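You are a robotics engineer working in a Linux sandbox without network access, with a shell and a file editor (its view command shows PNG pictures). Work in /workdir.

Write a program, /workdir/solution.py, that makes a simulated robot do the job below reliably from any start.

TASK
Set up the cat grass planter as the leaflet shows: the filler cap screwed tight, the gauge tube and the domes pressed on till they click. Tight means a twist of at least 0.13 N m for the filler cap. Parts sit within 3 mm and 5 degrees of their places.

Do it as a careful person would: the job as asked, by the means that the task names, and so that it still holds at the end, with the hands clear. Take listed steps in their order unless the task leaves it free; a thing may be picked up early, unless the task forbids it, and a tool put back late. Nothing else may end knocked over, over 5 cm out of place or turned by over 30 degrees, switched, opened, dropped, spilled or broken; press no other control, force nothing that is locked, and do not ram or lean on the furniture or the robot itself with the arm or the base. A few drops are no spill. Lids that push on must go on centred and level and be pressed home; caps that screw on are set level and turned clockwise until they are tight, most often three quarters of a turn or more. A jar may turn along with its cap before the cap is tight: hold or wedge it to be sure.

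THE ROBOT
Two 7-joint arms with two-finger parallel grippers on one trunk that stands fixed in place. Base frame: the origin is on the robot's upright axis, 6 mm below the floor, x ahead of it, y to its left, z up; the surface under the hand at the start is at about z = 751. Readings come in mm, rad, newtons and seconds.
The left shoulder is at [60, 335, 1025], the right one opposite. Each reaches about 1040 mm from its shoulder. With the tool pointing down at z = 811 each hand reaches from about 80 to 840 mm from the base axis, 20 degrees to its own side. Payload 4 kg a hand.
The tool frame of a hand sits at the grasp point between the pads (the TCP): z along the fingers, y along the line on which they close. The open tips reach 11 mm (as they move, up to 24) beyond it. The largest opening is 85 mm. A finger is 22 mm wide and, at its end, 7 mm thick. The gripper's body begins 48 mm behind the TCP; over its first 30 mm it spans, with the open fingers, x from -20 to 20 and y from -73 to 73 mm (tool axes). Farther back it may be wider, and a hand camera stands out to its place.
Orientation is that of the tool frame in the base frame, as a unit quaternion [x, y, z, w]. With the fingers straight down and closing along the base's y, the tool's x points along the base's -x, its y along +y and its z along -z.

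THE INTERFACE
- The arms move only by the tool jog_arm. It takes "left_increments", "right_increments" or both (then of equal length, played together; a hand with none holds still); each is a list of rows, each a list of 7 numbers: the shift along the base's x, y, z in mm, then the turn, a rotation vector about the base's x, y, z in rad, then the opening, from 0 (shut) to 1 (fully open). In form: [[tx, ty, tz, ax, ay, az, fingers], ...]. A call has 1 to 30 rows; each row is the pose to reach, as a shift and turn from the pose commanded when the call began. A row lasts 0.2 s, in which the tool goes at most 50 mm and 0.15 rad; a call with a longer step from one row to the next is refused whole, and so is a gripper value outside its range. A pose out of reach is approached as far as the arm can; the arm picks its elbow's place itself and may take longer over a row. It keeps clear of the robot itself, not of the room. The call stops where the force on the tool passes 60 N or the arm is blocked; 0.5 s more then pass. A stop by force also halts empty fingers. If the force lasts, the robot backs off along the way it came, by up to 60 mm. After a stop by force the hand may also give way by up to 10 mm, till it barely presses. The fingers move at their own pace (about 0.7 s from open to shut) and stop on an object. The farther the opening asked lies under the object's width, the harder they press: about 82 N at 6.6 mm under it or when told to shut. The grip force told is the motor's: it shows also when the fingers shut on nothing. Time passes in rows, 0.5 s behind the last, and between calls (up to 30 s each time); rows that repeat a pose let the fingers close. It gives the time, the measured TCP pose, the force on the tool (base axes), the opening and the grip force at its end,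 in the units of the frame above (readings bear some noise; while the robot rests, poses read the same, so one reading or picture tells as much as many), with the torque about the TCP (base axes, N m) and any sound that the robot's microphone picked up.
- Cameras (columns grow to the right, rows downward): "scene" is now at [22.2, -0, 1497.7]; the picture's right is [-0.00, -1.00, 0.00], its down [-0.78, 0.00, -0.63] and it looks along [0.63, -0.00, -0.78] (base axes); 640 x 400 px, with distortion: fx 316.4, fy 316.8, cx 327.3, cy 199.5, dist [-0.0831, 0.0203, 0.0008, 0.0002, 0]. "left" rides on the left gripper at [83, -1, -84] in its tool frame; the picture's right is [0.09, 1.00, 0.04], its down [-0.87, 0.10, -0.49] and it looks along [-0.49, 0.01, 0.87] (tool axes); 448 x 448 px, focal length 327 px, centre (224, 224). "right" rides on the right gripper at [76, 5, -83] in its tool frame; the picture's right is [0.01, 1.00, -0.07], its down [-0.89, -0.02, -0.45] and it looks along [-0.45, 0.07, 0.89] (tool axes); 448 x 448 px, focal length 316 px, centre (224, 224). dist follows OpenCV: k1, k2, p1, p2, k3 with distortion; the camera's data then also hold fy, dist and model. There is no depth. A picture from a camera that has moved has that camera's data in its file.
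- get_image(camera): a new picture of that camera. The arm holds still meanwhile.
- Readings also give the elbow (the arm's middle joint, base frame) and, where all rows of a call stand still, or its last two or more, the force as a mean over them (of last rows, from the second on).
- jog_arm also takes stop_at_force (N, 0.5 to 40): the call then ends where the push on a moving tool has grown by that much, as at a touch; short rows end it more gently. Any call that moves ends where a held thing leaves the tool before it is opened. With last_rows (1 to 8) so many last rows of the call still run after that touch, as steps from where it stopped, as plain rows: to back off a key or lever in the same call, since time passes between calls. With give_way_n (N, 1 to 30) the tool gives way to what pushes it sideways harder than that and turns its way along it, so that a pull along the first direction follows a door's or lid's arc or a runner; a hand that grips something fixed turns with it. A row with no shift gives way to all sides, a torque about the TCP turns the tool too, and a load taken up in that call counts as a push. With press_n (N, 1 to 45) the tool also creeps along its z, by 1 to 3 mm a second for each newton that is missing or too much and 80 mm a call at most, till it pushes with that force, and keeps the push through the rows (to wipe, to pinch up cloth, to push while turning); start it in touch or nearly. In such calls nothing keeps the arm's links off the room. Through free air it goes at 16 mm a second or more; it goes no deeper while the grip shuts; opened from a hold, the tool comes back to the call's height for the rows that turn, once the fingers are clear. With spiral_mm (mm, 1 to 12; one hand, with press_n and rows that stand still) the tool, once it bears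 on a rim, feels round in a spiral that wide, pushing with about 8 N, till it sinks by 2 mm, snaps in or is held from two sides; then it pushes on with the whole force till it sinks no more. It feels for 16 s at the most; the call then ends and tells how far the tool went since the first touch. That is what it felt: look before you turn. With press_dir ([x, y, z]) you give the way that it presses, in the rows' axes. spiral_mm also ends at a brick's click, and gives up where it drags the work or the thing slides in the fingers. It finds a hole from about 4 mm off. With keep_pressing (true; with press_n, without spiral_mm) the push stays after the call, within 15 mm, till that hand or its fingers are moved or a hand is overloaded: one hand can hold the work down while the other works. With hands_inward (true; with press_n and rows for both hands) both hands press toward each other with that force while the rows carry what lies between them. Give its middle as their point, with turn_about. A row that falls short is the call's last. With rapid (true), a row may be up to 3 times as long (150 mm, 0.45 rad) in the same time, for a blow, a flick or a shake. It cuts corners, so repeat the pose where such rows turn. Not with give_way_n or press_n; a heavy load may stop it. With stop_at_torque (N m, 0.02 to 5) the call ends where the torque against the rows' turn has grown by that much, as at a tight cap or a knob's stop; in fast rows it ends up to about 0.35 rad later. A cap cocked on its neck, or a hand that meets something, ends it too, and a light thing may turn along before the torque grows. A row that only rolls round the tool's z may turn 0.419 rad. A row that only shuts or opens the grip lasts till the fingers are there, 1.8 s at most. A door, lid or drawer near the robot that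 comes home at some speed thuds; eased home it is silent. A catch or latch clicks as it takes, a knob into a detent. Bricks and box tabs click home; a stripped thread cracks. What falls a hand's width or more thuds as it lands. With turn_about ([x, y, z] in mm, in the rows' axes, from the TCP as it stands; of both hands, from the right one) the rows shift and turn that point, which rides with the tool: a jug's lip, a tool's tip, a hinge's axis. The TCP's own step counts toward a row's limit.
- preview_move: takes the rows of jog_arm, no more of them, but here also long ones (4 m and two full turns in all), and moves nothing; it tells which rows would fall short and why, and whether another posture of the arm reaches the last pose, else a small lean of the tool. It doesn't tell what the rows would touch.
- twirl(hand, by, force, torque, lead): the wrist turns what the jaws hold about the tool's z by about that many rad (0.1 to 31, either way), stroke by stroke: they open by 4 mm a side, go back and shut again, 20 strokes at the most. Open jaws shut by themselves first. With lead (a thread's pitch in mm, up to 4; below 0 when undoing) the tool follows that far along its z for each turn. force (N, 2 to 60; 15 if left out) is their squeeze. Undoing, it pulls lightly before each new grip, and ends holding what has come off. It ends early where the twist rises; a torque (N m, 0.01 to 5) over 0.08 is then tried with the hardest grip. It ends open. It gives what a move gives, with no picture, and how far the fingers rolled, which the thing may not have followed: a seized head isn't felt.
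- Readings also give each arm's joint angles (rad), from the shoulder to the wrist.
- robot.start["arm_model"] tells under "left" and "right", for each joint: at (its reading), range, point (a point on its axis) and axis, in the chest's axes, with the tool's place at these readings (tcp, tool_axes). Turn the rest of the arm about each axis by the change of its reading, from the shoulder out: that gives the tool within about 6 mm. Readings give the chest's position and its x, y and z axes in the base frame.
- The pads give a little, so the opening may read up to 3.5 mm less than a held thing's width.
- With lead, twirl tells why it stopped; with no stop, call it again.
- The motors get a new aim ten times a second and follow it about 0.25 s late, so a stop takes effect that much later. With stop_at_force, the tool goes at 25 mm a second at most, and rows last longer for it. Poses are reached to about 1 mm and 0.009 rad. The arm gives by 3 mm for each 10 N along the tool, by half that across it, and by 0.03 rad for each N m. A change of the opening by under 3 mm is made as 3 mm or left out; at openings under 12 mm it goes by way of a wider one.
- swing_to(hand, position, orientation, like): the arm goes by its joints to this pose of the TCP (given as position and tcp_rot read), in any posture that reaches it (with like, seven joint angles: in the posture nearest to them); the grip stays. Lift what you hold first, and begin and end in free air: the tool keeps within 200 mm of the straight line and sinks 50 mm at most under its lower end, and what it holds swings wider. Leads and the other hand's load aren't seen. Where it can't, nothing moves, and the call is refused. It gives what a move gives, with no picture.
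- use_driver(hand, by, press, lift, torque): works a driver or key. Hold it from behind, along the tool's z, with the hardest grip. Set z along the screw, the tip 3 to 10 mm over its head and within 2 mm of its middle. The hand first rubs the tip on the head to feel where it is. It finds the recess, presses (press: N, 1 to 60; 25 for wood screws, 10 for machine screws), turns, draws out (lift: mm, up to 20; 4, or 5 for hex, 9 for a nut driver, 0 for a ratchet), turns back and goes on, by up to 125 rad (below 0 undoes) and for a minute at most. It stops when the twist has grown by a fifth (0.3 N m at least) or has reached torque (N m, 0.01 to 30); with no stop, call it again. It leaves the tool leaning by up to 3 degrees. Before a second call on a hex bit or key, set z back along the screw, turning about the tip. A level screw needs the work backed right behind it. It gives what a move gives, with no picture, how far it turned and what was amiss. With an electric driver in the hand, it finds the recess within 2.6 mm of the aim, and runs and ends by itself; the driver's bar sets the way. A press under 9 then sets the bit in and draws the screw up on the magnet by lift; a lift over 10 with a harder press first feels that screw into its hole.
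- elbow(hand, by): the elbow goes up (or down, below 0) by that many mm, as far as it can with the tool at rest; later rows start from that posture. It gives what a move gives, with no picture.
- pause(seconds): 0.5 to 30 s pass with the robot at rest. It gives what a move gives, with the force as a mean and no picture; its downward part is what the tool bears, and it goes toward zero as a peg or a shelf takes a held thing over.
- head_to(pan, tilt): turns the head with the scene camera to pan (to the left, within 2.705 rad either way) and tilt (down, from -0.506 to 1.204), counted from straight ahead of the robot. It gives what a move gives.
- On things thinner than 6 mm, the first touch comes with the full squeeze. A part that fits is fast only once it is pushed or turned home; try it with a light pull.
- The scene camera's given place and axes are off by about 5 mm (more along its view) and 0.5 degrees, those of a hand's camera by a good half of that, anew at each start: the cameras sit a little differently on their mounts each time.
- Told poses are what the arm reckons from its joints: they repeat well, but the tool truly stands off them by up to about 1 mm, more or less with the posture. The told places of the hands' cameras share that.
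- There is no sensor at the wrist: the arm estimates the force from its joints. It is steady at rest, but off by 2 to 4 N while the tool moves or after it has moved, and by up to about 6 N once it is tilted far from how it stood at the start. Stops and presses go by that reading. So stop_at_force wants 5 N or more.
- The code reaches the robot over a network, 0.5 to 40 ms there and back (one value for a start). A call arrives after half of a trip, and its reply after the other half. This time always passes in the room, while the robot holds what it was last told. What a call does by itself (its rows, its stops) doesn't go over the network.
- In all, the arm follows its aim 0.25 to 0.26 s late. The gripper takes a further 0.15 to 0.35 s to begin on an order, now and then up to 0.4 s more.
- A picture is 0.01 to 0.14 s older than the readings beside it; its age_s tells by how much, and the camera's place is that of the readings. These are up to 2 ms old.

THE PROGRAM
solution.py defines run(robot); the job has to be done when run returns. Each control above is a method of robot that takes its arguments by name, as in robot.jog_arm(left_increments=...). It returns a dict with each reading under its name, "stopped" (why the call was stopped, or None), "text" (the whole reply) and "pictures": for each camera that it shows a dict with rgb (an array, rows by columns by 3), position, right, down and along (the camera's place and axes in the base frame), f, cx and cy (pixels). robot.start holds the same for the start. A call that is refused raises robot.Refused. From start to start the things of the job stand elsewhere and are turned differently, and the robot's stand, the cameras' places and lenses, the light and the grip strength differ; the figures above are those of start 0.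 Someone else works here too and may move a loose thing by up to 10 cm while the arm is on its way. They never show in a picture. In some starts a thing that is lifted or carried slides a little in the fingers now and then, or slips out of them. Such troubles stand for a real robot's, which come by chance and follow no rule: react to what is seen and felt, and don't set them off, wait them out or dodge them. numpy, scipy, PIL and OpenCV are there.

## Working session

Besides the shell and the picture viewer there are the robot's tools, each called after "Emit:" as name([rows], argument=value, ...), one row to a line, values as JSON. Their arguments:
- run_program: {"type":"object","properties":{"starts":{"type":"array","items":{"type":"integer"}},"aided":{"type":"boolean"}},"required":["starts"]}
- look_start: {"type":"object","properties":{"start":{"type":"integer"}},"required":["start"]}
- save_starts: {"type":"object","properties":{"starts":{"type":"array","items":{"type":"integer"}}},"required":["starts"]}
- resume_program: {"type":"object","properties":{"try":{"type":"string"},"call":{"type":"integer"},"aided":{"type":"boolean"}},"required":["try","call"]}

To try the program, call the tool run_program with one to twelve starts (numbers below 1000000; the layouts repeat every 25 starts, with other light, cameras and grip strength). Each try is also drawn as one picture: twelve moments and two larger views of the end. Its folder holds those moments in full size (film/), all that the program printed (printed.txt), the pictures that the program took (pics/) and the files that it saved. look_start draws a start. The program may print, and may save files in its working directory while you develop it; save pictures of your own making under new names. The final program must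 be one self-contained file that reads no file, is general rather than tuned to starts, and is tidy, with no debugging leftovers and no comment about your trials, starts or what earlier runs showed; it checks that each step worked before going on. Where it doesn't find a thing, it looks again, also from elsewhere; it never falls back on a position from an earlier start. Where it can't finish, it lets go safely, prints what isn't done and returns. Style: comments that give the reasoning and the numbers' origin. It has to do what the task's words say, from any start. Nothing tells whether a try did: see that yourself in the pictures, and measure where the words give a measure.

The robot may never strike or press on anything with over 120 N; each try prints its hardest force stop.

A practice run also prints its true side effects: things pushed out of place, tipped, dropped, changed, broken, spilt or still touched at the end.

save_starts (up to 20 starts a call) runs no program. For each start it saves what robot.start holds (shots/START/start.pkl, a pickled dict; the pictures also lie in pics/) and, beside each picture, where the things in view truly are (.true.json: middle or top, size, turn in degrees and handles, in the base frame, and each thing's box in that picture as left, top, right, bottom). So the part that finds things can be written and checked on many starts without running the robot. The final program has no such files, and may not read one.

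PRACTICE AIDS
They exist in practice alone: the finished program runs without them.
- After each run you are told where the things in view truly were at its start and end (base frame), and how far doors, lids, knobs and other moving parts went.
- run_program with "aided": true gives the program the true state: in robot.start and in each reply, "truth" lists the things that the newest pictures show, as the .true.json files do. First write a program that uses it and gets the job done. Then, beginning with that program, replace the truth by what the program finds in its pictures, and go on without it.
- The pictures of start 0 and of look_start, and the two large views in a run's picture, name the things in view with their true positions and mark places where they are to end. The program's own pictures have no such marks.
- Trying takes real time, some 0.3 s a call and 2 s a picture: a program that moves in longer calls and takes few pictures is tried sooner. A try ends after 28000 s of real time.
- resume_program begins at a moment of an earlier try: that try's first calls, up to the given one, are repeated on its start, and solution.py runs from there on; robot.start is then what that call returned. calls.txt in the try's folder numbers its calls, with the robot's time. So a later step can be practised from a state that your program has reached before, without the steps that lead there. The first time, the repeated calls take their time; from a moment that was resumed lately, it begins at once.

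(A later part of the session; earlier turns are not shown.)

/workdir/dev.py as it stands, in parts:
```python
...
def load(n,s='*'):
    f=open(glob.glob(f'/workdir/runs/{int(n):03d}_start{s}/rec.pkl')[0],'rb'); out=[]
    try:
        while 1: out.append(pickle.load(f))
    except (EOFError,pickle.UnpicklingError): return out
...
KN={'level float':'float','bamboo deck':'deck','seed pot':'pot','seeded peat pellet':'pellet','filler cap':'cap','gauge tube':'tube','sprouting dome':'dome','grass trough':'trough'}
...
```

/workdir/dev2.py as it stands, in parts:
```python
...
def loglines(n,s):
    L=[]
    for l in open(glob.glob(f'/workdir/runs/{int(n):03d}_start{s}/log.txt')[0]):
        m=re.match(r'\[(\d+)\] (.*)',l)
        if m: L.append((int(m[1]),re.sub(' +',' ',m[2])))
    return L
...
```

View /workdir/pics/a.png

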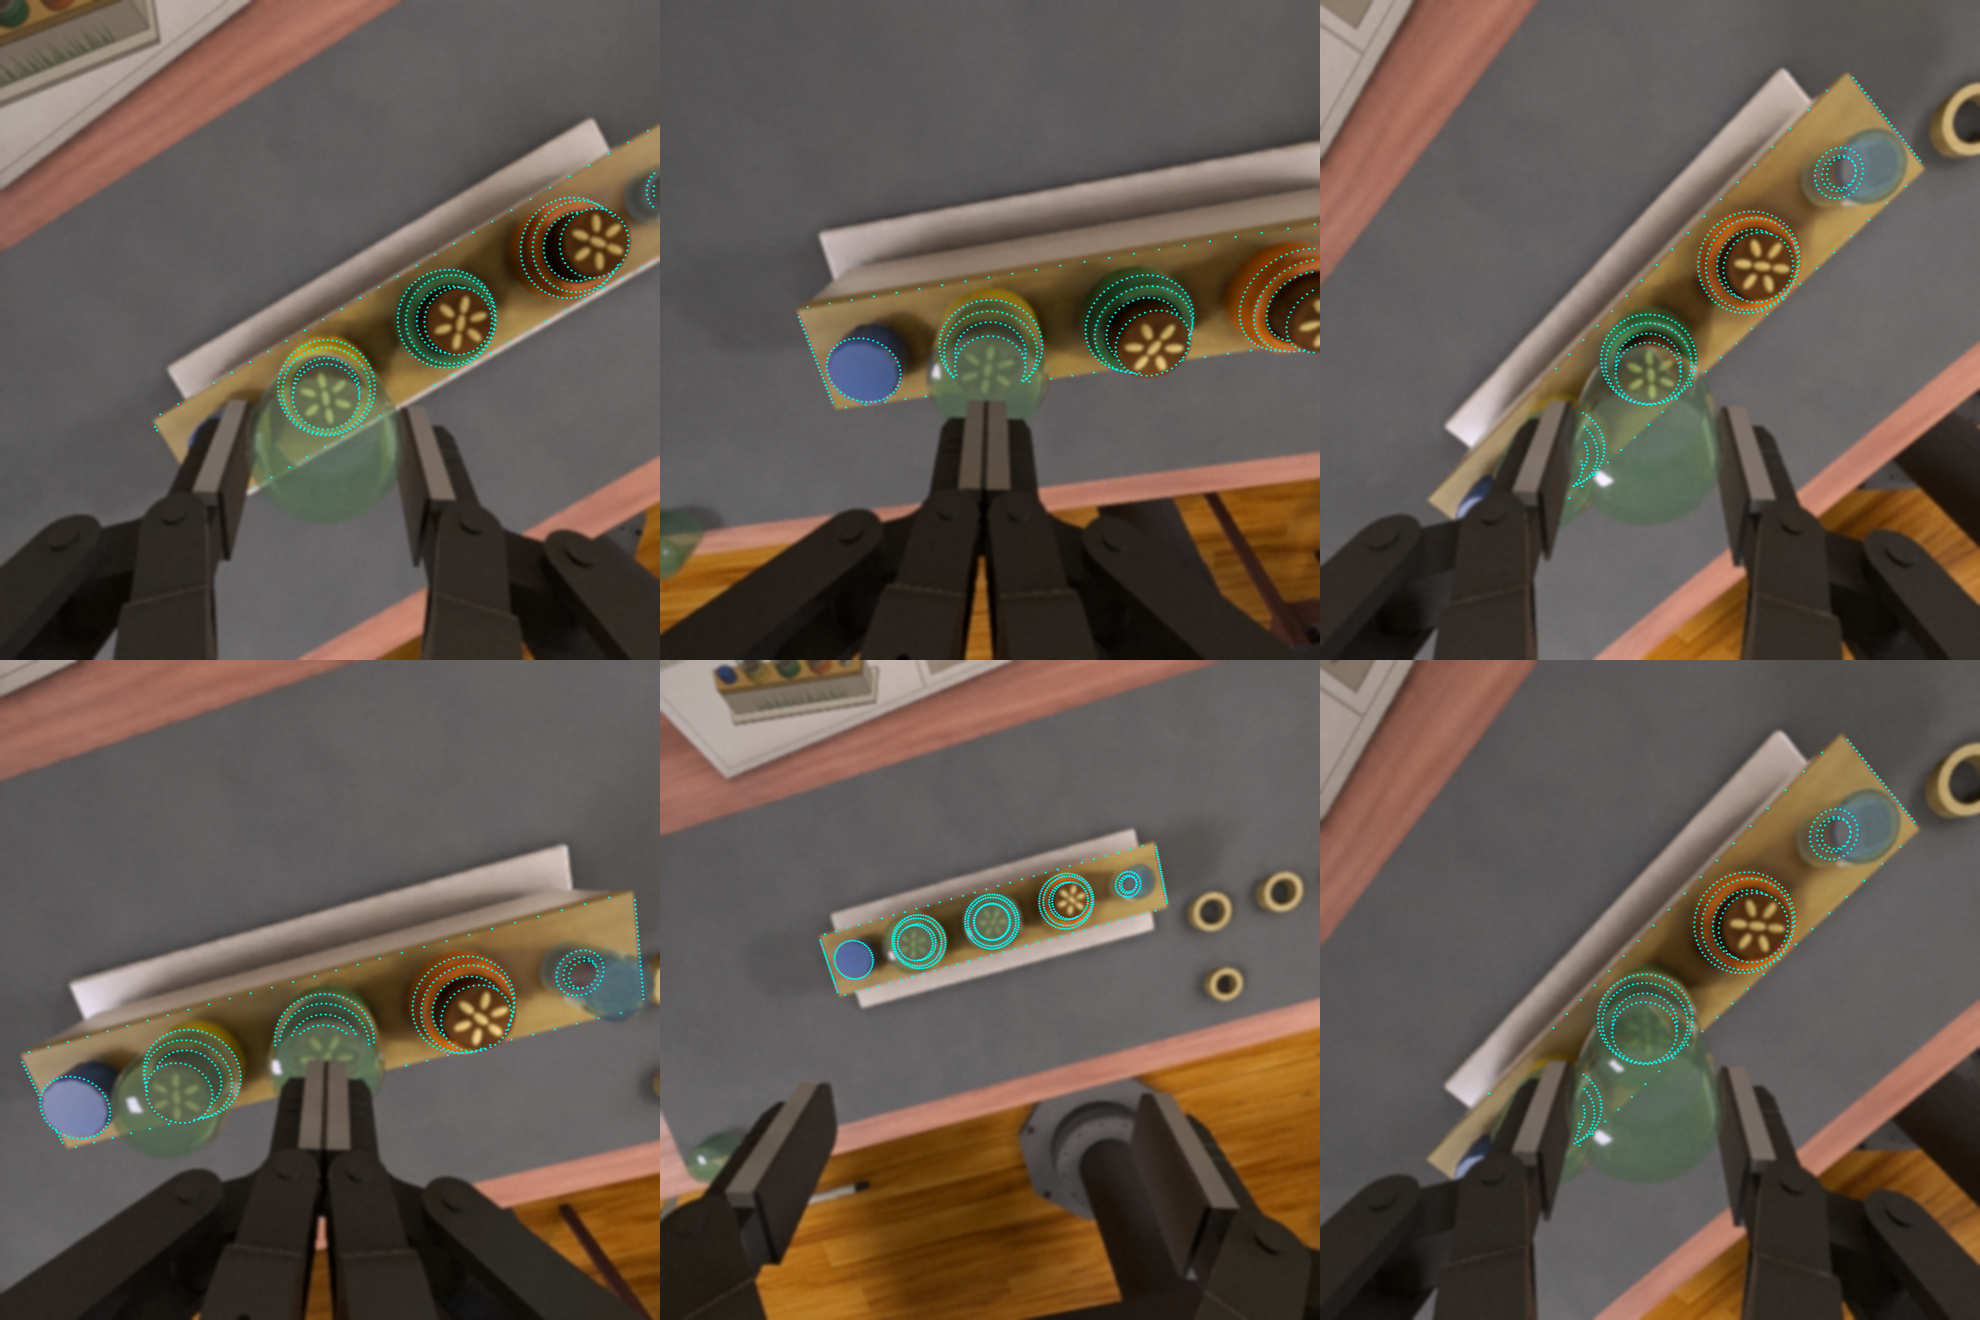

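```bash
cd /workdir && python3 tl.py 22 211 24 90 deck tube pot | cut -c1-230 | grep -v "^24 " | head -75
```

```text
25 get r | calibration [0.67 0.29 0.92 0.95 0.87 0.91 0.93 0.89 0.43 0.92] | calibrated right [ 2.78 -1.86 4.32] [-0.1 0.28 -0.01] [744.27 10.24 755.56] | found deck [624. 45. 771.] lean 0 q 0.97 hue 0 | found pot [692. 320. 785.]
26 jog r [485,-448,952] [50,27] g85
27 get r
28 jog r [498,-290,952] [-59,27] g85
29 get r | examine [0.68 0.68 0.66 0.67 0.6 0.49] | examined tube [ 549.54 -373.95 766.23] lean 91 to 149 q 0.68
30 jog r [530,-357,885] [130,-38] g62
31 jog r [532,-364,878] [148,-45] g62
32 get r | plan right tube 7.6 False [149. -45.] 41.7 [60. 46.] at [ 550.13 -374.69 766.77] lean 91 to 149
33 jog r [533,-365,878] [149,-45] g42
34 jog r [534,-365,806] [149,-45] g42 stop_at
35 jog r [534,-364,781] [149,-45] g42 stop_at
36 jog r [534,-364,781] [149,-45] g26 | grip [ 0.14 0.07 -0.16] 26.1 24.1
37 jog r [533,-364,882] [149,-45] g26 tube[549,-373,869]t90
38 jog r [848,-78,891] [60,47] g26 tube[854,-67,874]t3
39 get r | hold [-1.6 -1.29] -0.1 q 0.51 | hold [-0. -3.45] 1.7 q 0.88
40 jog r [849,-75,890] [60,44] g26 tube[855,-65,872]t1
41 jog r [850,-75,816] [60,45] g26 stop_at tube[855,-65,798]t1
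42 jog r [850,-75,792] [60,45] g26 STOP stop_at tube[856,-64,774]t1 | set down [ 0.36 -0.13 1.05] lean 0
43 jog r [850,-75,792] [60,45] g35
44 jog r [849,-75,879] [60,45] g35 | == float
45 jog r [695,-173,880] [0,10] g48
46 get r | plan right float 0.3 True [ 0. 10.] 28.0 [15. 10.] at [ 698.96 -172.5 795.24] lean 0 to 37
47 jog r [696,-172,878] [0,10] g28
48 jog r [696,-172,869] [0,10] g28 stop_at
49 jog r [695,-172,844] [0,10] g28 stop_at
50 jog r [695,-172,844] [0,10] g12 | grip [-0.38 0.18 0.11] 11.6 23.2
51 jog r [696,-172,942] [0,10] g12
52 jog r [726,-103,942] [15,10] g12
53 get r | hold [-0.26 0.04] -0.2 q 0.81 | hold [-0.8 0.68] -0.1 q 0.81 | base [-0.59 -0.66 0.06] 0.07 q 0.90
54 jog r [726,-105,943] [15,11] g12
55 jog r [725,-103,880] [15,11] g12 stop_at
56 jog r [726,-104,852] [15,10] g12 STOP stop_at | inserted [ 0.69 -0.13 -0.1 ] [-1.1 1. 2.3]
57 jog r [726,-104,852] [15,11] g21
58 jog r [725,-104,888] [15,11] g21
59 get r | base [ 0.13 0.13 -0.01] 0.10 q 0.77 | centre float [ 0.47 -0.32 -0. ] q 0.82 | == deck
60 jog r [706,-124,970] [15,11] g21
61 swi r [400,-430,1080] [0,11] g21
62 jog l [623,45,886] [88,0] g85
63 get l | plan left deck 4.3 False [-92. 0.] 70.0 [88. 0.] at [623.88 44.45 770.9 ] lean 0 to 0
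64 jog l [625,45,886] [-92,0] g70
65 jog l [624,45,810] [-92,0] g70 stop_at
66 jog l [623,44,784] [-92,0] g70 stop_at
67 jog l [624,44,784] [-92,0] g54 | grip [ 0.12 -0.35 -0.15] 54.1 44.1
68 jog l [624,44,890] [-92,0] g54 deck[624,44,877]t0
69 jog l [624,45,890] [88,0] g54 deck[624,44,870]t1
70 get l | hold [0.58 2.73] -2.3 q 0.26 | hold [0.53 6.43] -0.4 q 0.81
71 jog l [624,44,897] [89,1] g54
72 jog l [624,44,816] [88,1] g54 stop_at deck[624,44,795]t0
73 jog l [624,44,791] [88,1] g54 STOP stop_at | set down [ 0.33 -0.2 0.18] lean 0
74 jog l [624,44,791] [88,1] g64
75 jog l [624,44,886] [88,1] g64
76 jog l [610,68,968] [88,1] g64
77 swi l [400,430,1080] [0,11] g64
78 jog r [624,34,887] [89,45] g85
79 get r | plan right deck 1.4 True [88. 45.] 70.0 [83. 45.] at [624.3 43.28 770.84] lean 0 to 0
80 jog r [624,34,887] [88,45] g70
81 jog r [624,33,810] [88,45] g70 stop_at deck[638,106,771]t0
82 jog r [628,32,791] [88,45] g70 stop_at deck[642,106,775]t14
83 jog r [624,33,785] [88,45] g48 deck[656,109,783]t90 pot[707,239,785]t0 | grip [-0.09 -0.13 -0.11] 48.5 0.0 | TROUBLE deck the fingers didn't close on it
84 jog r [624,33,887] [88,45] g48
85 jog r [612,8,968] [88,45] g48
86 swi r [400,-430,1081] [0,11] g48
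87 jog l [538,-2,963] [27,27] g85
88 get l
89 jog l [612,141,963] [-82,27] g85
90 get l | examined deck [625.57 43.1 771.12] lean 0 to 0 q 0.09
```

```bash
cd /workdir && awk '/== filler/{f=1} f' runs/022_start204/log.txt | grep -v -E " hold | base " | head -52 | sed 's/  */ /g' | cut -c1-170
```

```text
[57] == filler cap
[59] plan left cap 0.5 True [75. 10.] 47.5 [ 0. 10.] at [584.17 372.7 771.4 ] lean 0 to 56
[63] grip [0.44 0.12 0.15] 32.1 29.2
[69] inserted [-0.35 0.45 -0.48] [ 0.6 -1. 1.8]
[71] screw left [ 0. 68.42 150. ]
[79] twist 150 150 False 0.04 [-1.1 -1.7 16. ] 31.2 58.9
[85] twist 150 300 False -0.07 [-1.2 -1.4 18.1] 31.5 59.1
[91] twist 150 449 False 0.03 [ 1.8 -1.9 14.4] 31.5 59.2
[97] twist 150 599 False -0.02 [ 0.4 0.7 15. ] 31.2 59.5
[103] twist 112 711 False 0.01 [ 2. 1.1 15.4] 31.5 59.3
[104] twist 11 719 True 0.05 [ 0.9 -0.3 1.1] 31.5 59.2
[105] twist 11 720 True -0.02 [ 1.3 -0.6 0.6] 31.5 59.2
[108] == gauge tube
[114] examine [0.61 0.57 0.53 0.57 0.57 0.49]
[114] examined tube [ 627.59 -170.57 775.3 ] lean 90 to -159 q 0.61
[116] plan right pellet 3.4 False [ 0. 10.] 42.0 [45. 10.] at [ 625.76 -255.95 795.55] lean 0 to 172
[120] grip [ 0.08 -0.25 0.44] 24.3 8.2
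[126] set down [-0.08 0.07 0. ] lean 0
[130] plan right dome 3.8 False [-60. 20.] 59.8 [45. 20.] at [ 558.65 -226.48 780.2 ] lean 0 to 117
[134] grip [0.47 0.19 0.3 ] 44.4 29.5
[140] set down [ 0.02 0.07 -0.85] lean 0
[142] TROUBLE gauge tube no hand can get at it
[146] examine [0.61 0.57 0.53 0.58 0.59 0.51]
[146] examined tube [ 627.37 -170.26 775.16] lean 90 to -159 q 0.61
[146] TROUBLE gauge tube no hand can get at it
[150] examine [0.62 0.56 0.54 0.59 0.58 0.5 ]
[150] examined tube [ 627.42 -170.32 775.1 ] lean 90 to -159 q 0.62
[150] TROUBLE gauge tube no hand can get at it
[154] examine [0.62 0.57 0.52 0.58 0.57 0.5 ]
[154] examined tube [ 627.37 -170.24 775.03] lean 90 to -158 q 0.62
[154] TROUBLE gauge tube no hand can get at it
[158] examine [0.62 0.58 0.55 0.58 0.6 0.52]
[158] examined tube [ 627.46 -170.13 774.97] lean 90 to -159 q 0.62
[158] TROUBLE gauge tube no hand can get at it
[162] examine [0.61 0.57 0.53 0.58 0.58 0.5 ]
[162] examined tube [ 627.47 -170.4 774.94] lean 90 to -158 q 0.61
[162] TROUBLE gauge tube no hand can get at it
```

```bash
cd /workdir && python3 - <<'EOF'
from dev2 import *
for s in 200,203,204,205,214:
    C=load(22,s); L=loglines(22,s); print('--',s,[x for i,x in L if x.startswith('screw')],set(r.get('heard') for _,_,r in C if not isinstance(r,str)))
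    tw=[(i,x) for i,x in L if x.startswith('twist')]
    for i,x in tw[:1]+tw[-4:]:
        print(i,x,[(KN[t['name']],t['centre'],t['yaw']) for t in C[i][2]['truth'] if KN.get(t['name']) in('deck','cap')],(C[i][2]['stopped'] or '')[:18])
print([t for t in C[i][2]['truth'] if KN.get(t['name']) in('cap',)])
EOF
```

```text
-- 200 ['screw left [ 0. 57.98 150. ]'] {None, 'thud', 'snap'}
86 twist 150 150 False -0.06 [-1.9 -0.9 16.4] 31.8 61.5 [('deck', [661.0, 33.0, 829.0], -92.0), ('cap', [665.0, 150.0, 847.0], 58.0)] 
111 twist 11 722 False 0.22 [-2. 0.2 14.9] 31.8 59.7 [('deck', [661.0, 33.0, 829.0], -92.0), ('cap', [666.0, 150.0, 842.0], -153.0)] 
112 twist 11 733 False 0.27 [-0.4 -1.3 12.7] 31.1 46.4 [('deck', [661.0, 33.0, 829.0], -93.0), ('cap', [666.0, 150.0, 842.0], -153.0)] 
113 twist 11 745 False 0.46 [-0.8 1. 11.4] 31.4 50.3 [('deck', [661.0, 33.0, 829.0], -93.0), ('cap', [666.0, 150.0, 842.0], -153.0)] 
119 twist 11 745 True -0.2 [1.6 0.2 1. ] 31.8 61.4 [('deck', [661.0, 33.0, 829.0], -92.0), ('cap', [666.0, 150.0, 843.0], -151.0)] stopped in row 3 (
-- 203 ['screw left [ 10. 52.83 120. ]'] {None, 'snap'}
82 twist 120 120 False -0.09 [ 1.5 -0.6 14.6] 31.6 39.3 [('deck', [754.0, 131.0, 830.0], -87.0), ('cap', [747.0, 248.0, 848.0], 3.0)] 
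112 twist 112 711 False 0.0 [-0.9 -1.1 14.3] 31.3 36.6 [('deck', [754.0, 132.0, 830.0], -87.0), ('cap', [748.0, 248.0, 843.0], 134.0)] 
118 twist 11 723 False 0.2 [ 0.1 0.6 13.1] 31.6 38.2 [('deck', [753.0, 132.0, 830.0], -87.0), ('cap', [747.0, 249.0, 843.0], 123.0)] 
119 twist 11 724 True -0.09 [-2.2 0.2 -0.5] 31.6 39.3 [('deck', [754.0, 132.0, 830.0], -87.0), ('cap', [747.0, 249.0, 843.0], 122.0)] stopped in row 3 (
120 twist 11 727 True -0.03 [ 0.9 1.5 -0.6] 31.6 38.8 [('deck', [748.0, 132.0, 830.0], -90.0), ('cap', [747.0, 249.0, 843.0], 120.0)] stopped in row 3 (
-- 204 ['screw left [ 0. 68.42 150. ]'] {None}
79 twist 150 150 False 0.04 [-1.1 -1.7 16. ] 31.2 58.9 [('deck', [701.0, 144.0, 833.0], -93.0), ('cap', [706.0, 261.0, 851.0], -4.0)] 
97 twist 150 599 False -0.02 [ 0.4 0.7 15. ] 31.2 59.5 [('deck', [701.0, 145.0, 833.0], -93.0), ('cap', [706.0, 262.0, 847.0], -94.0)] 
103 twist 112 711 False 0.01 [ 2. 1.1 15.4] 31.5 59.3 [('deck', [701.0, 145.0, 833.0], -93.0), ('cap', [706.0, 261.0, 846.0], 154.0)] 
104 twist 11 719 True 0.05 [ 0.9 -0.3 1.1] 31.5 59.2 [('deck', [701.0, 144.0, 833.0], -93.0), ('cap', [706.0, 261.0, 846.0], 146.0)] stopped in row 6 (
105 twist 11 720 True -0.02 [ 1.3 -0.6 0.6] 31.5 59.2 [('deck', [697.0, 145.0, 833.0], -95.0), ('cap', [706.0, 261.0, 846.0], 145.0)] stopped in row 2 (
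-- 205 ['screw left [ 0. 70.34 150. ]'] {None, 'snap'}
97 twist 150 150 False 0.03 [-3.4 -0.9 16.1] 31.5 44.5 [('deck', [716.0, 166.0, 826.0], -87.0), ('cap', [709.0, 283.0, 844.0], -32.0)] 
115 twist 150 599 False 0.04 [-2.1 -0.7 15.9] 31.5 44.8 [('deck', [716.0, 167.0, 826.0], -87.0), ('cap', [709.0, 283.0, 840.0], -122.0)] 
121 twist 112 711 False 0.27 [-2. -0.2 14.1] 31.2 39.5 [('deck', [716.0, 166.0, 826.0], -87.0), ('cap', [709.0, 283.0, 839.0], 126.0)] 
122 twist 11 720 True 0.05 [ 0.4 -1.1 -0.2] 31.2 39.7 [('deck', [716.0, 166.0, 826.0], -87.0), ('cap', [709.0, 283.0, 839.0], 119.0)] stopped in row 6 (
123 twist 11 722 True 0.01 [ 0. -0.7 -0.9] 31.2 40.5 [('deck', [715.0, 166.0, 826.0], -87.0), ('cap', [710.0, 283.0, 839.0], 118.0)] stopped in row 3 (
-- 214 ['screw left [ 10. 50.95 120. ]'] {None, 'thud', 'snap'}
79 twist 120 120 False -0.03 [-3.5 -0.2 14.9] 31.7 64.8 [('deck', [736.0, 111.0, 816.0], -91.0), ('cap', [738.0, 228.0, 834.0], -4.0)] 
103 twist 120 599 False 0.15 [-2.1 -1.3 14.3] 31.7 57.0 [('deck', [735.0, 110.0, 816.0], -91.0), ('cap', [738.0, 227.0, 830.0], -123.0)] 
109 twist 113 711 False 0.21 [-2.6 0.8 15. ] 31.7 58.1 [('deck', [736.0, 111.0, 816.0], -91.0), ('cap', [739.0, 228.0, 829.0], 126.0)] 
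115 twist 11 721 False 0.46 [-0.8 -1.1 13.9] 31.7 56.8 [('deck', [735.0, 110.0, 816.0], -91.0), ('cap', [738.0, 227.0, 829.0], 115.0)] 
116 twist 11 725 True 0.03 [ 0.5 -1.8 1.4] 31.2 57.8 [('deck', [736.0, 111.0, 816.0], -91.0), ('cap', [739.0, 228.0, 829.0], 116.0)] stopped in row 3 (
[{'name': 'filler cap', 'centre': [739.0, 228.0, 829.0], 'size': [32.0, 32.0, 18.0], 'yaw': 116.0, 'tilt': 0, 'foot_top_z': [820.0, 838.0]}]
```

```bash
cd /workdir && grep -v -E " hold | base |twist" runs/022_start205/log.txt | awk '/== gauge/{f=1} /== yellow/{f=0} f' | sed 's/  */ /g' | cut -c1-170; python3 moved.py 22 2>&1 | cut -c1-150 | grep -v slide | head -40
```

```text
[126] == gauge tube
[130] examine [0.7 0.71 0.71 0.68 0.69 0.68]
[130] examined tube [661.72 371.14 769.49] lean 90 to 121 q 0.70
[132] plan left tube 6.1 False [-60. -7.] 41.7 [-0. -8.] at [661.16 372.22 769.44] lean 90 to 120
[136] grip [0.28 0.14 0.51] 25.5 18.5
[142] set down [ 0.47 0.31 -0.32] lean 90
[148] examine [0.48 0.47 0.46 0.52 0.47 0.43]
[148] examined tube [595.65 157.35 769.58] lean 90 to 178 q 0.48
[150] plan left tube 4.1 True [179. -45.] 41.7 [-75. 45.] at [595.76 158.15 769.52] lean 90 to 179
[154] grip [ 0.52 -0.14 0.12] 22.5 0.1
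[154] TROUBLE gauge tube the fingers didn't close on it
[160] examine [0. 0. 0. 0. 0. 0.]
[160] examined tube [596.22 158.32 769.52] lean 90 to 179 q 0.00
[162] found tube [613. 247. 770.] lean 90 q 0.54 hue 0
[166] examine [0.57 0.47 0.53 0.62 0.51 0.61]
[166] examined tube [612.31 247.64 769.6 ] lean 90 to 174 q 0.57
[170] plan right tube 5.6 False [-7. 60.] 41.7 [-60. -30.] at [611.71 248.12 769.6 ] lean 90 to 173
[174] grip [-0.26 0.04 0.51] 25.5 18.6
[180] set down [ 0.03 0.45 -0.11] lean 0
[184] plan right tube 0.3 True [75. 20.] 41.7 [30. 20.] at [601.14 39.84 775.27] lean 0 to -128
[188] grip [-0. 0.48 0.74] 26.0 21.0
[194] inserted [-0.01 0.59 -0.12] [-0.6 -0.7 1.1]
[200] felt right 20 [ 0.99 0.3 -0.87]
[201] reply: stopped in row 15 (right hand): the arm was blocked; the commanded pose is now the measured one snap
[201] pressed 40 [-2. -2. 2.7] snap
-- 200
134-135 LOST tube [ 666. -227.  772.] [ 656. -197.  772.] 90 90 hand r 132.0
135-136 moved tube [ 656. -197.  772.] [ 650. -195.  772.] 90 90 hand r 133.0
219-220 LOST pot [521. 217. 789.] [445. 179. 778.] 0 132 hand r 199.0
220-221 moved pot [445. 179. 778.] [330. -67.  31.] 132 94 hand r 989.0
221-222 moved pot [330. -67.  31.] [457. -56.  26.] 94 80 hand r 1039.0
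222-223 moved pot [457. -56.  26.] [499.  92.  26.] 80 80 hand l 1111.0
-- 203
119-120 moved trough [754. 131. 791.] [748. 132. 791.] 0 0 hand l 136.0
-- 204
-- 205
151-152 moved tube [596. 160. 769.] [613. 249. 769.] 90 90 hand l 105.0
-- 211
80-81 moved deck [624.  43. 771.] [638. 106. 771.] 0 0 hand r 84.0
81-82 moved deck [638. 106. 771.] [642. 106. 775.] 0 14 hand r 77.0
82-83 moved deck [642. 106. 775.] [656. 109. 783.] 14 90 hand r 83.0
82-83 moved pot [700. 239. 785.] [707. 239. 785.] 0 0 hand r 222.0
-- 214
262-263 LOST pellet [ 738. -287.  912.] [ 736. -236.  779.] 0 0 hand r 187.0
557-558 moved dome [615. 113. 763.] [639. 202. 763.] 0 0 hand l 106.0
```

```bash
cd /workdir && grep -v -E " hold | base |twist" runs/022_start214/log.txt | awk '/== pellet in the orange/{f=1} f' | head -48 | sed 's/  */ /g' | cut -c1-170; python3 ins.py 22 | cut -c1-330
```

```text
[255] == pellet in the orange pot
[257] plan right pellet 0.8 True [-45. 30.] 42.0 [60. 30.] at [ 738.16 -286.12 778.55] lean 0 to 33
[261] grip [ 0.17 -0.02 0.69] 24.4 8.2
[263] reply: stopped in row 5 (right hand): the held thing left the tool; the commanded pose is now the measured one thud
[263] TROUBLE pellet in the orange pot it slipped out of the fingers
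[266] found pellet [ 737. -236. 778.] lean 0 q 0.90 hue 0
[270] examine [0.89 0.89 0.3 0.14 0.27 0.25]
[270] examined pellet [ 736.93 -235.79 778.46] lean 0 to -14 q 0.89
[272] plan right pellet 1.3 True [60. 30.] 42.0 [ 0. 30.] at [ 736.84 -235.72 778.62] lean 0 to 88
[276] grip [-0.42 -0.58 0.12] 24.4 9.7
[279] centre pot [0.02 0.07 0. ] q 0.88
[282] inserted [ 0.3 0.24 -0.83] [-1. -0.4 2.8]
[285] centre pellet [-0.39 -0.25 0. ] q 0.82
[285] == dome on the yellow pot
[291] examine [0.77 0.77 0.76 0.77 0.77 0.7 ]
[291] examined dome [756.92 519.2 763.1 ] lean 0 to 83 q 0.77
[295] examine [0.75 0.75 0.74 0.74 0.75 0.75]
[295] examined dome [556.22 390.29 760.23] lean 15 to 178 q 0.75
[297] plan left dome 0.2 True [-45. 20.] 59.8 [-15. 20.] at [ 585.32 -231.27 763.12] lean 0 to -126
[301] grip [-0.33 -0.52 0.78] 43.9 29.2
[304] centre pot [ 0.99 -0.83 -0. ] q 0.70
[307] inserted [ 0.44 -0.39 1.49] [ 0.2 -2.1 1.8]
[313] felt left 10 [ 1.09 -0.49 0.27]
[314] reply: None snap
[314] pressed 40 [-3.8 -0.4 40.1] snap
[316] == dome on the green pot
[318] plan left dome 0.5 True [45. 20.] 59.8 [-60. 20.] at [756.65 518.93 763.22] lean 0 to 90
[322] grip [0.13 0.05 1.29] 43.9 28.2
[325] centre pot [ 0.38 -0.4 -0. ] q 0.77
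[328] inserted [ 0.32 -0.13 -0.62] [ 1.6 -3.2 2.4]
[337] felt left 10 [ 0.12 0.28 -12.13]
[337] TROUBLE dome on the green pot it doesn't sit in its seat
[342] found dome [764. 151. 763.] lean 0 q 0.49 hue 0
[346] examine [-0.07 -0.05 -0.06 -0.06 -0.06 -0.01]
[346] examined dome [762.68 150.11 763.09] lean 0 to -15 q -0.07
[348] found dome [747. 112. 860.] lean 90 q 0.44 hue 0
[352] examine [-0.03 0.08 0.01 0.01 0.16 0. 0.38 0.17 0.18 0.25 0.16 0.35]
[352] examined dome [744.74 111.28 860.57] lean 102 to 179 q 0.31
[362] found dome [708. 164. 763.] lean 0 q 0.47 hue 0
[366] examine [-0. -0. 0. -0.01 0. -0.01]
[366] examined dome [709.09 164.28 763.06] lean 0 to 143 q -0.00
[412] plan left dome 4.2 False [-2. 0.] 59.8 [-75. -15.] at [556.19 390.21 760.72] lean 15 to 178
[416] grip [-0.34 -0.13 -0.22] 44.5 28.6
[422] set down [-0.2 -0.43 -0.18] lean 0
[470] found dome [766. 98. 763.] lean 0 q 0.46 hue 0
[470] plan left dome 0.7 True [45. 20.] 59.8 [-60. 20.] at [614.07 113.29 763.09] lean 0 to -1
[474] grip [0.01 0.09 0.31] 43.9 28.3
[477] centre pot [ 0.16 -0.5 -0. ] q 0.60
200 z-0.6 z1.0 flo:-0.1/0 dec:0.3/-0 cap:-1.5/1 tub@176:14.3/13t179 tub:-1.4/0
203 z-0.2 z-0.2 flo:-0.6/0 dec:-1.5/-0 cap:-0.5/0 tub@162:13.6/12t178 tub@186:5.5/6 tub@192:3.7/4 tub@198:5.2/6 tub@204:3.1/4 pot:-0.3/-1 pot:0.6/-1 pot:0.4/-1 pel:-0.7/-1 pel:0.4/-1 pel:-0.1/-1t2 dom:0.8/1 dom@351:2.5/2 dom:-1.5/0
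204 z-0.5 z-0.3 flo:-0.6/0 dec:-0.8/-0 cap:-0.5/0
205 z0.6 z1.0 flo:-0.1/0 dec:-0.8/-0 cap:-0.0/0 tub:-0.1/0 pot:-0.9/0 pot:-0.8/0 pot:-0.1/-1 pel:-0.9/-1 pel:-0.8/-1 pel:0.0/0 dom:-0.9/0 dom:-0.8/0 dom@473:30.4/31 dom@478:30.4/31t3 dom@483:30.3/31t3 dom@488:29.9/31t3 dom@592:30.8/31t2 dom@597:30.2/31t2 dom@602:30.0/31t2 dom@677:31.7/32
211 z-0.6 z-0.4 flo:-0.1/0
214 z-0.1 z-0.8 flo:-0.1/0 dec:-0.9/-0 cap:0.0/0 tub@157:5.1/4 tub:0.6/0 pot:-0.0/-1 pot:0.2/-1 pot:0.3/-1 pel:-0.5/-1 pel:-0.8/-1 pel:-0.8/-1 dom@307:1.5/2t2 dom:-0.6/0 dom@479:31.1/31 dom@484:31.3/31 dom@489:31.2/31 dom@494:30.8/31 dom@641:31.7/31 dom@651:31.8/31
```

```bash
cd /workdir && python3 tl.py 22 203 176 214 tube deck | cut -c1-200
```

```text
176 get l | plan left tube 3.1 True [-88. -30.] 41.7 [-60. 60.] at [633.53 124.77 772.55] lean 90 to -88
177 jog l [635,109,898] [-89,-30] g42
178 jog l [634,110,813] [-88,-30] g42 stop_at
179 jog l [634,109,788] [-89,-30] g42 stop_at
180 jog l [634,109,788] [-89,-30] g25 | grip [-0.2 -0.32 -0.17] 25.2 17.0
181 jog l [634,108,901] [-88,-30] g25
182 jog l [745,31,906] [-60,60] g25 tube[753,18,891]t1
183 get l | hold [-0.06 0.12] 0.1 q 0.56 | hold [-0.7 0.77] 0.1 q 0.52 | base [-0.7 0.38 -0. ] -0.33 q 0.61
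184 jog l [743,32,907] [-60,60] g25 tube[751,19,891]t0
185 jog l [743,32,889] [-60,60] g25 stop_at tube[751,19,874]t0
186 jog l [744,32,876] [-60,60] g25 STOP stop_at tube[751,18,860]t0 | inserted [ 0.4 -0.4 5.5] [ 1.1 -1.8 1.8]
187 jog l [744,32,907] [-60,60] g25
188 jog l [742,32,906] [-60,60] g25
189 get l | hold [-0. -0.12] -0.1 q 0.47 | hold [-0.34 0.25] -1.7 q 0.44 | base [-0.04 0.28 -0.01] -0.30 q 0.73
190 jog l [742,32,907] [-60,60] g25
191 jog l [743,32,889] [-60,60] g25 stop_at
192 jog l [741,32,874] [-60,60] g25 STOP stop_at tube[749,18,858]t0 | inserted [-1.12 -0.19 3.68] [-0.8 -0.1 0.4]
193 jog l [742,32,907] [-60,60] g25
194 jog l [742,32,906] [-60,60] g25
195 get l | hold [-0.04 0.07] 0.1 q 0.51 | hold [-0.61 0.53] -1.3 q 0.40 | base [ 0.24 0.11 -0.01] -0.13 q 0.79
196 jog l [743,31,907] [-60,60] g25
197 jog l [743,32,890] [-60,60] g25 stop_at
198 jog l [744,32,875] [-60,60] g25 STOP stop_at | inserted [1.22 0.42 5.18] [ 0.4 -0.4 -0.1]
199 jog l [744,32,907] [-60,60] g25
200 jog l [742,31,906] [-60,60] g25 tube[750,17,890]t0
201 get l | hold [-0.22 -0.13] -0.0 q 0.55 | hold [-0.97 0.32] -2.6 q 0.42 | base [ 0.04 0.25 -0.02] -0.41 q 0.74
202 jog l [741,33,907] [-60,60] g25 tube[749,20,892]t0
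203 jog l [742,33,890] [-60,60] g25 stop_at tube[749,20,875]t0
204 jog l [741,33,873] [-60,60] g25 STOP stop_at | inserted [-0.21 -0.71 3.06] [ 0. -0.6 -0.2]
205 jog l [741,34,873] [-60,60] g34 tube[749,19,853]t0
206 jog l [742,34,915] [-60,60] g34
207 jog l [748,19,919] [-25,20] g0
208 get l | base [ 0.66 -0.3 -0.39] -0.70 q 0.93
209 jog l [748,20,906] [-25,20] g0 stop_at
210 jog l [748,19,898] [-25,20] g0 STOP stop_at | felt left 20 [ 0.03 -0.42 0.11]
211 jog l [747,19,897] [-25,22] g0 STOP press_n |  reply: stopped in row 15 (left hand): the arm was blocked; the commanded pose is now the measured one snap | pressed 40 [-3.9 -0.5 3.5] snap
212 jog l [754,16,942] [-25,22] g0 | == yellow pot
213 jog l [766,394,920] [-15,20] g80
214 get l | plan left pot 0.4 True [-15. 20.] 59.7 [-45. 20.] at [772.5 391.19 789.21] lean 0 to 80
```

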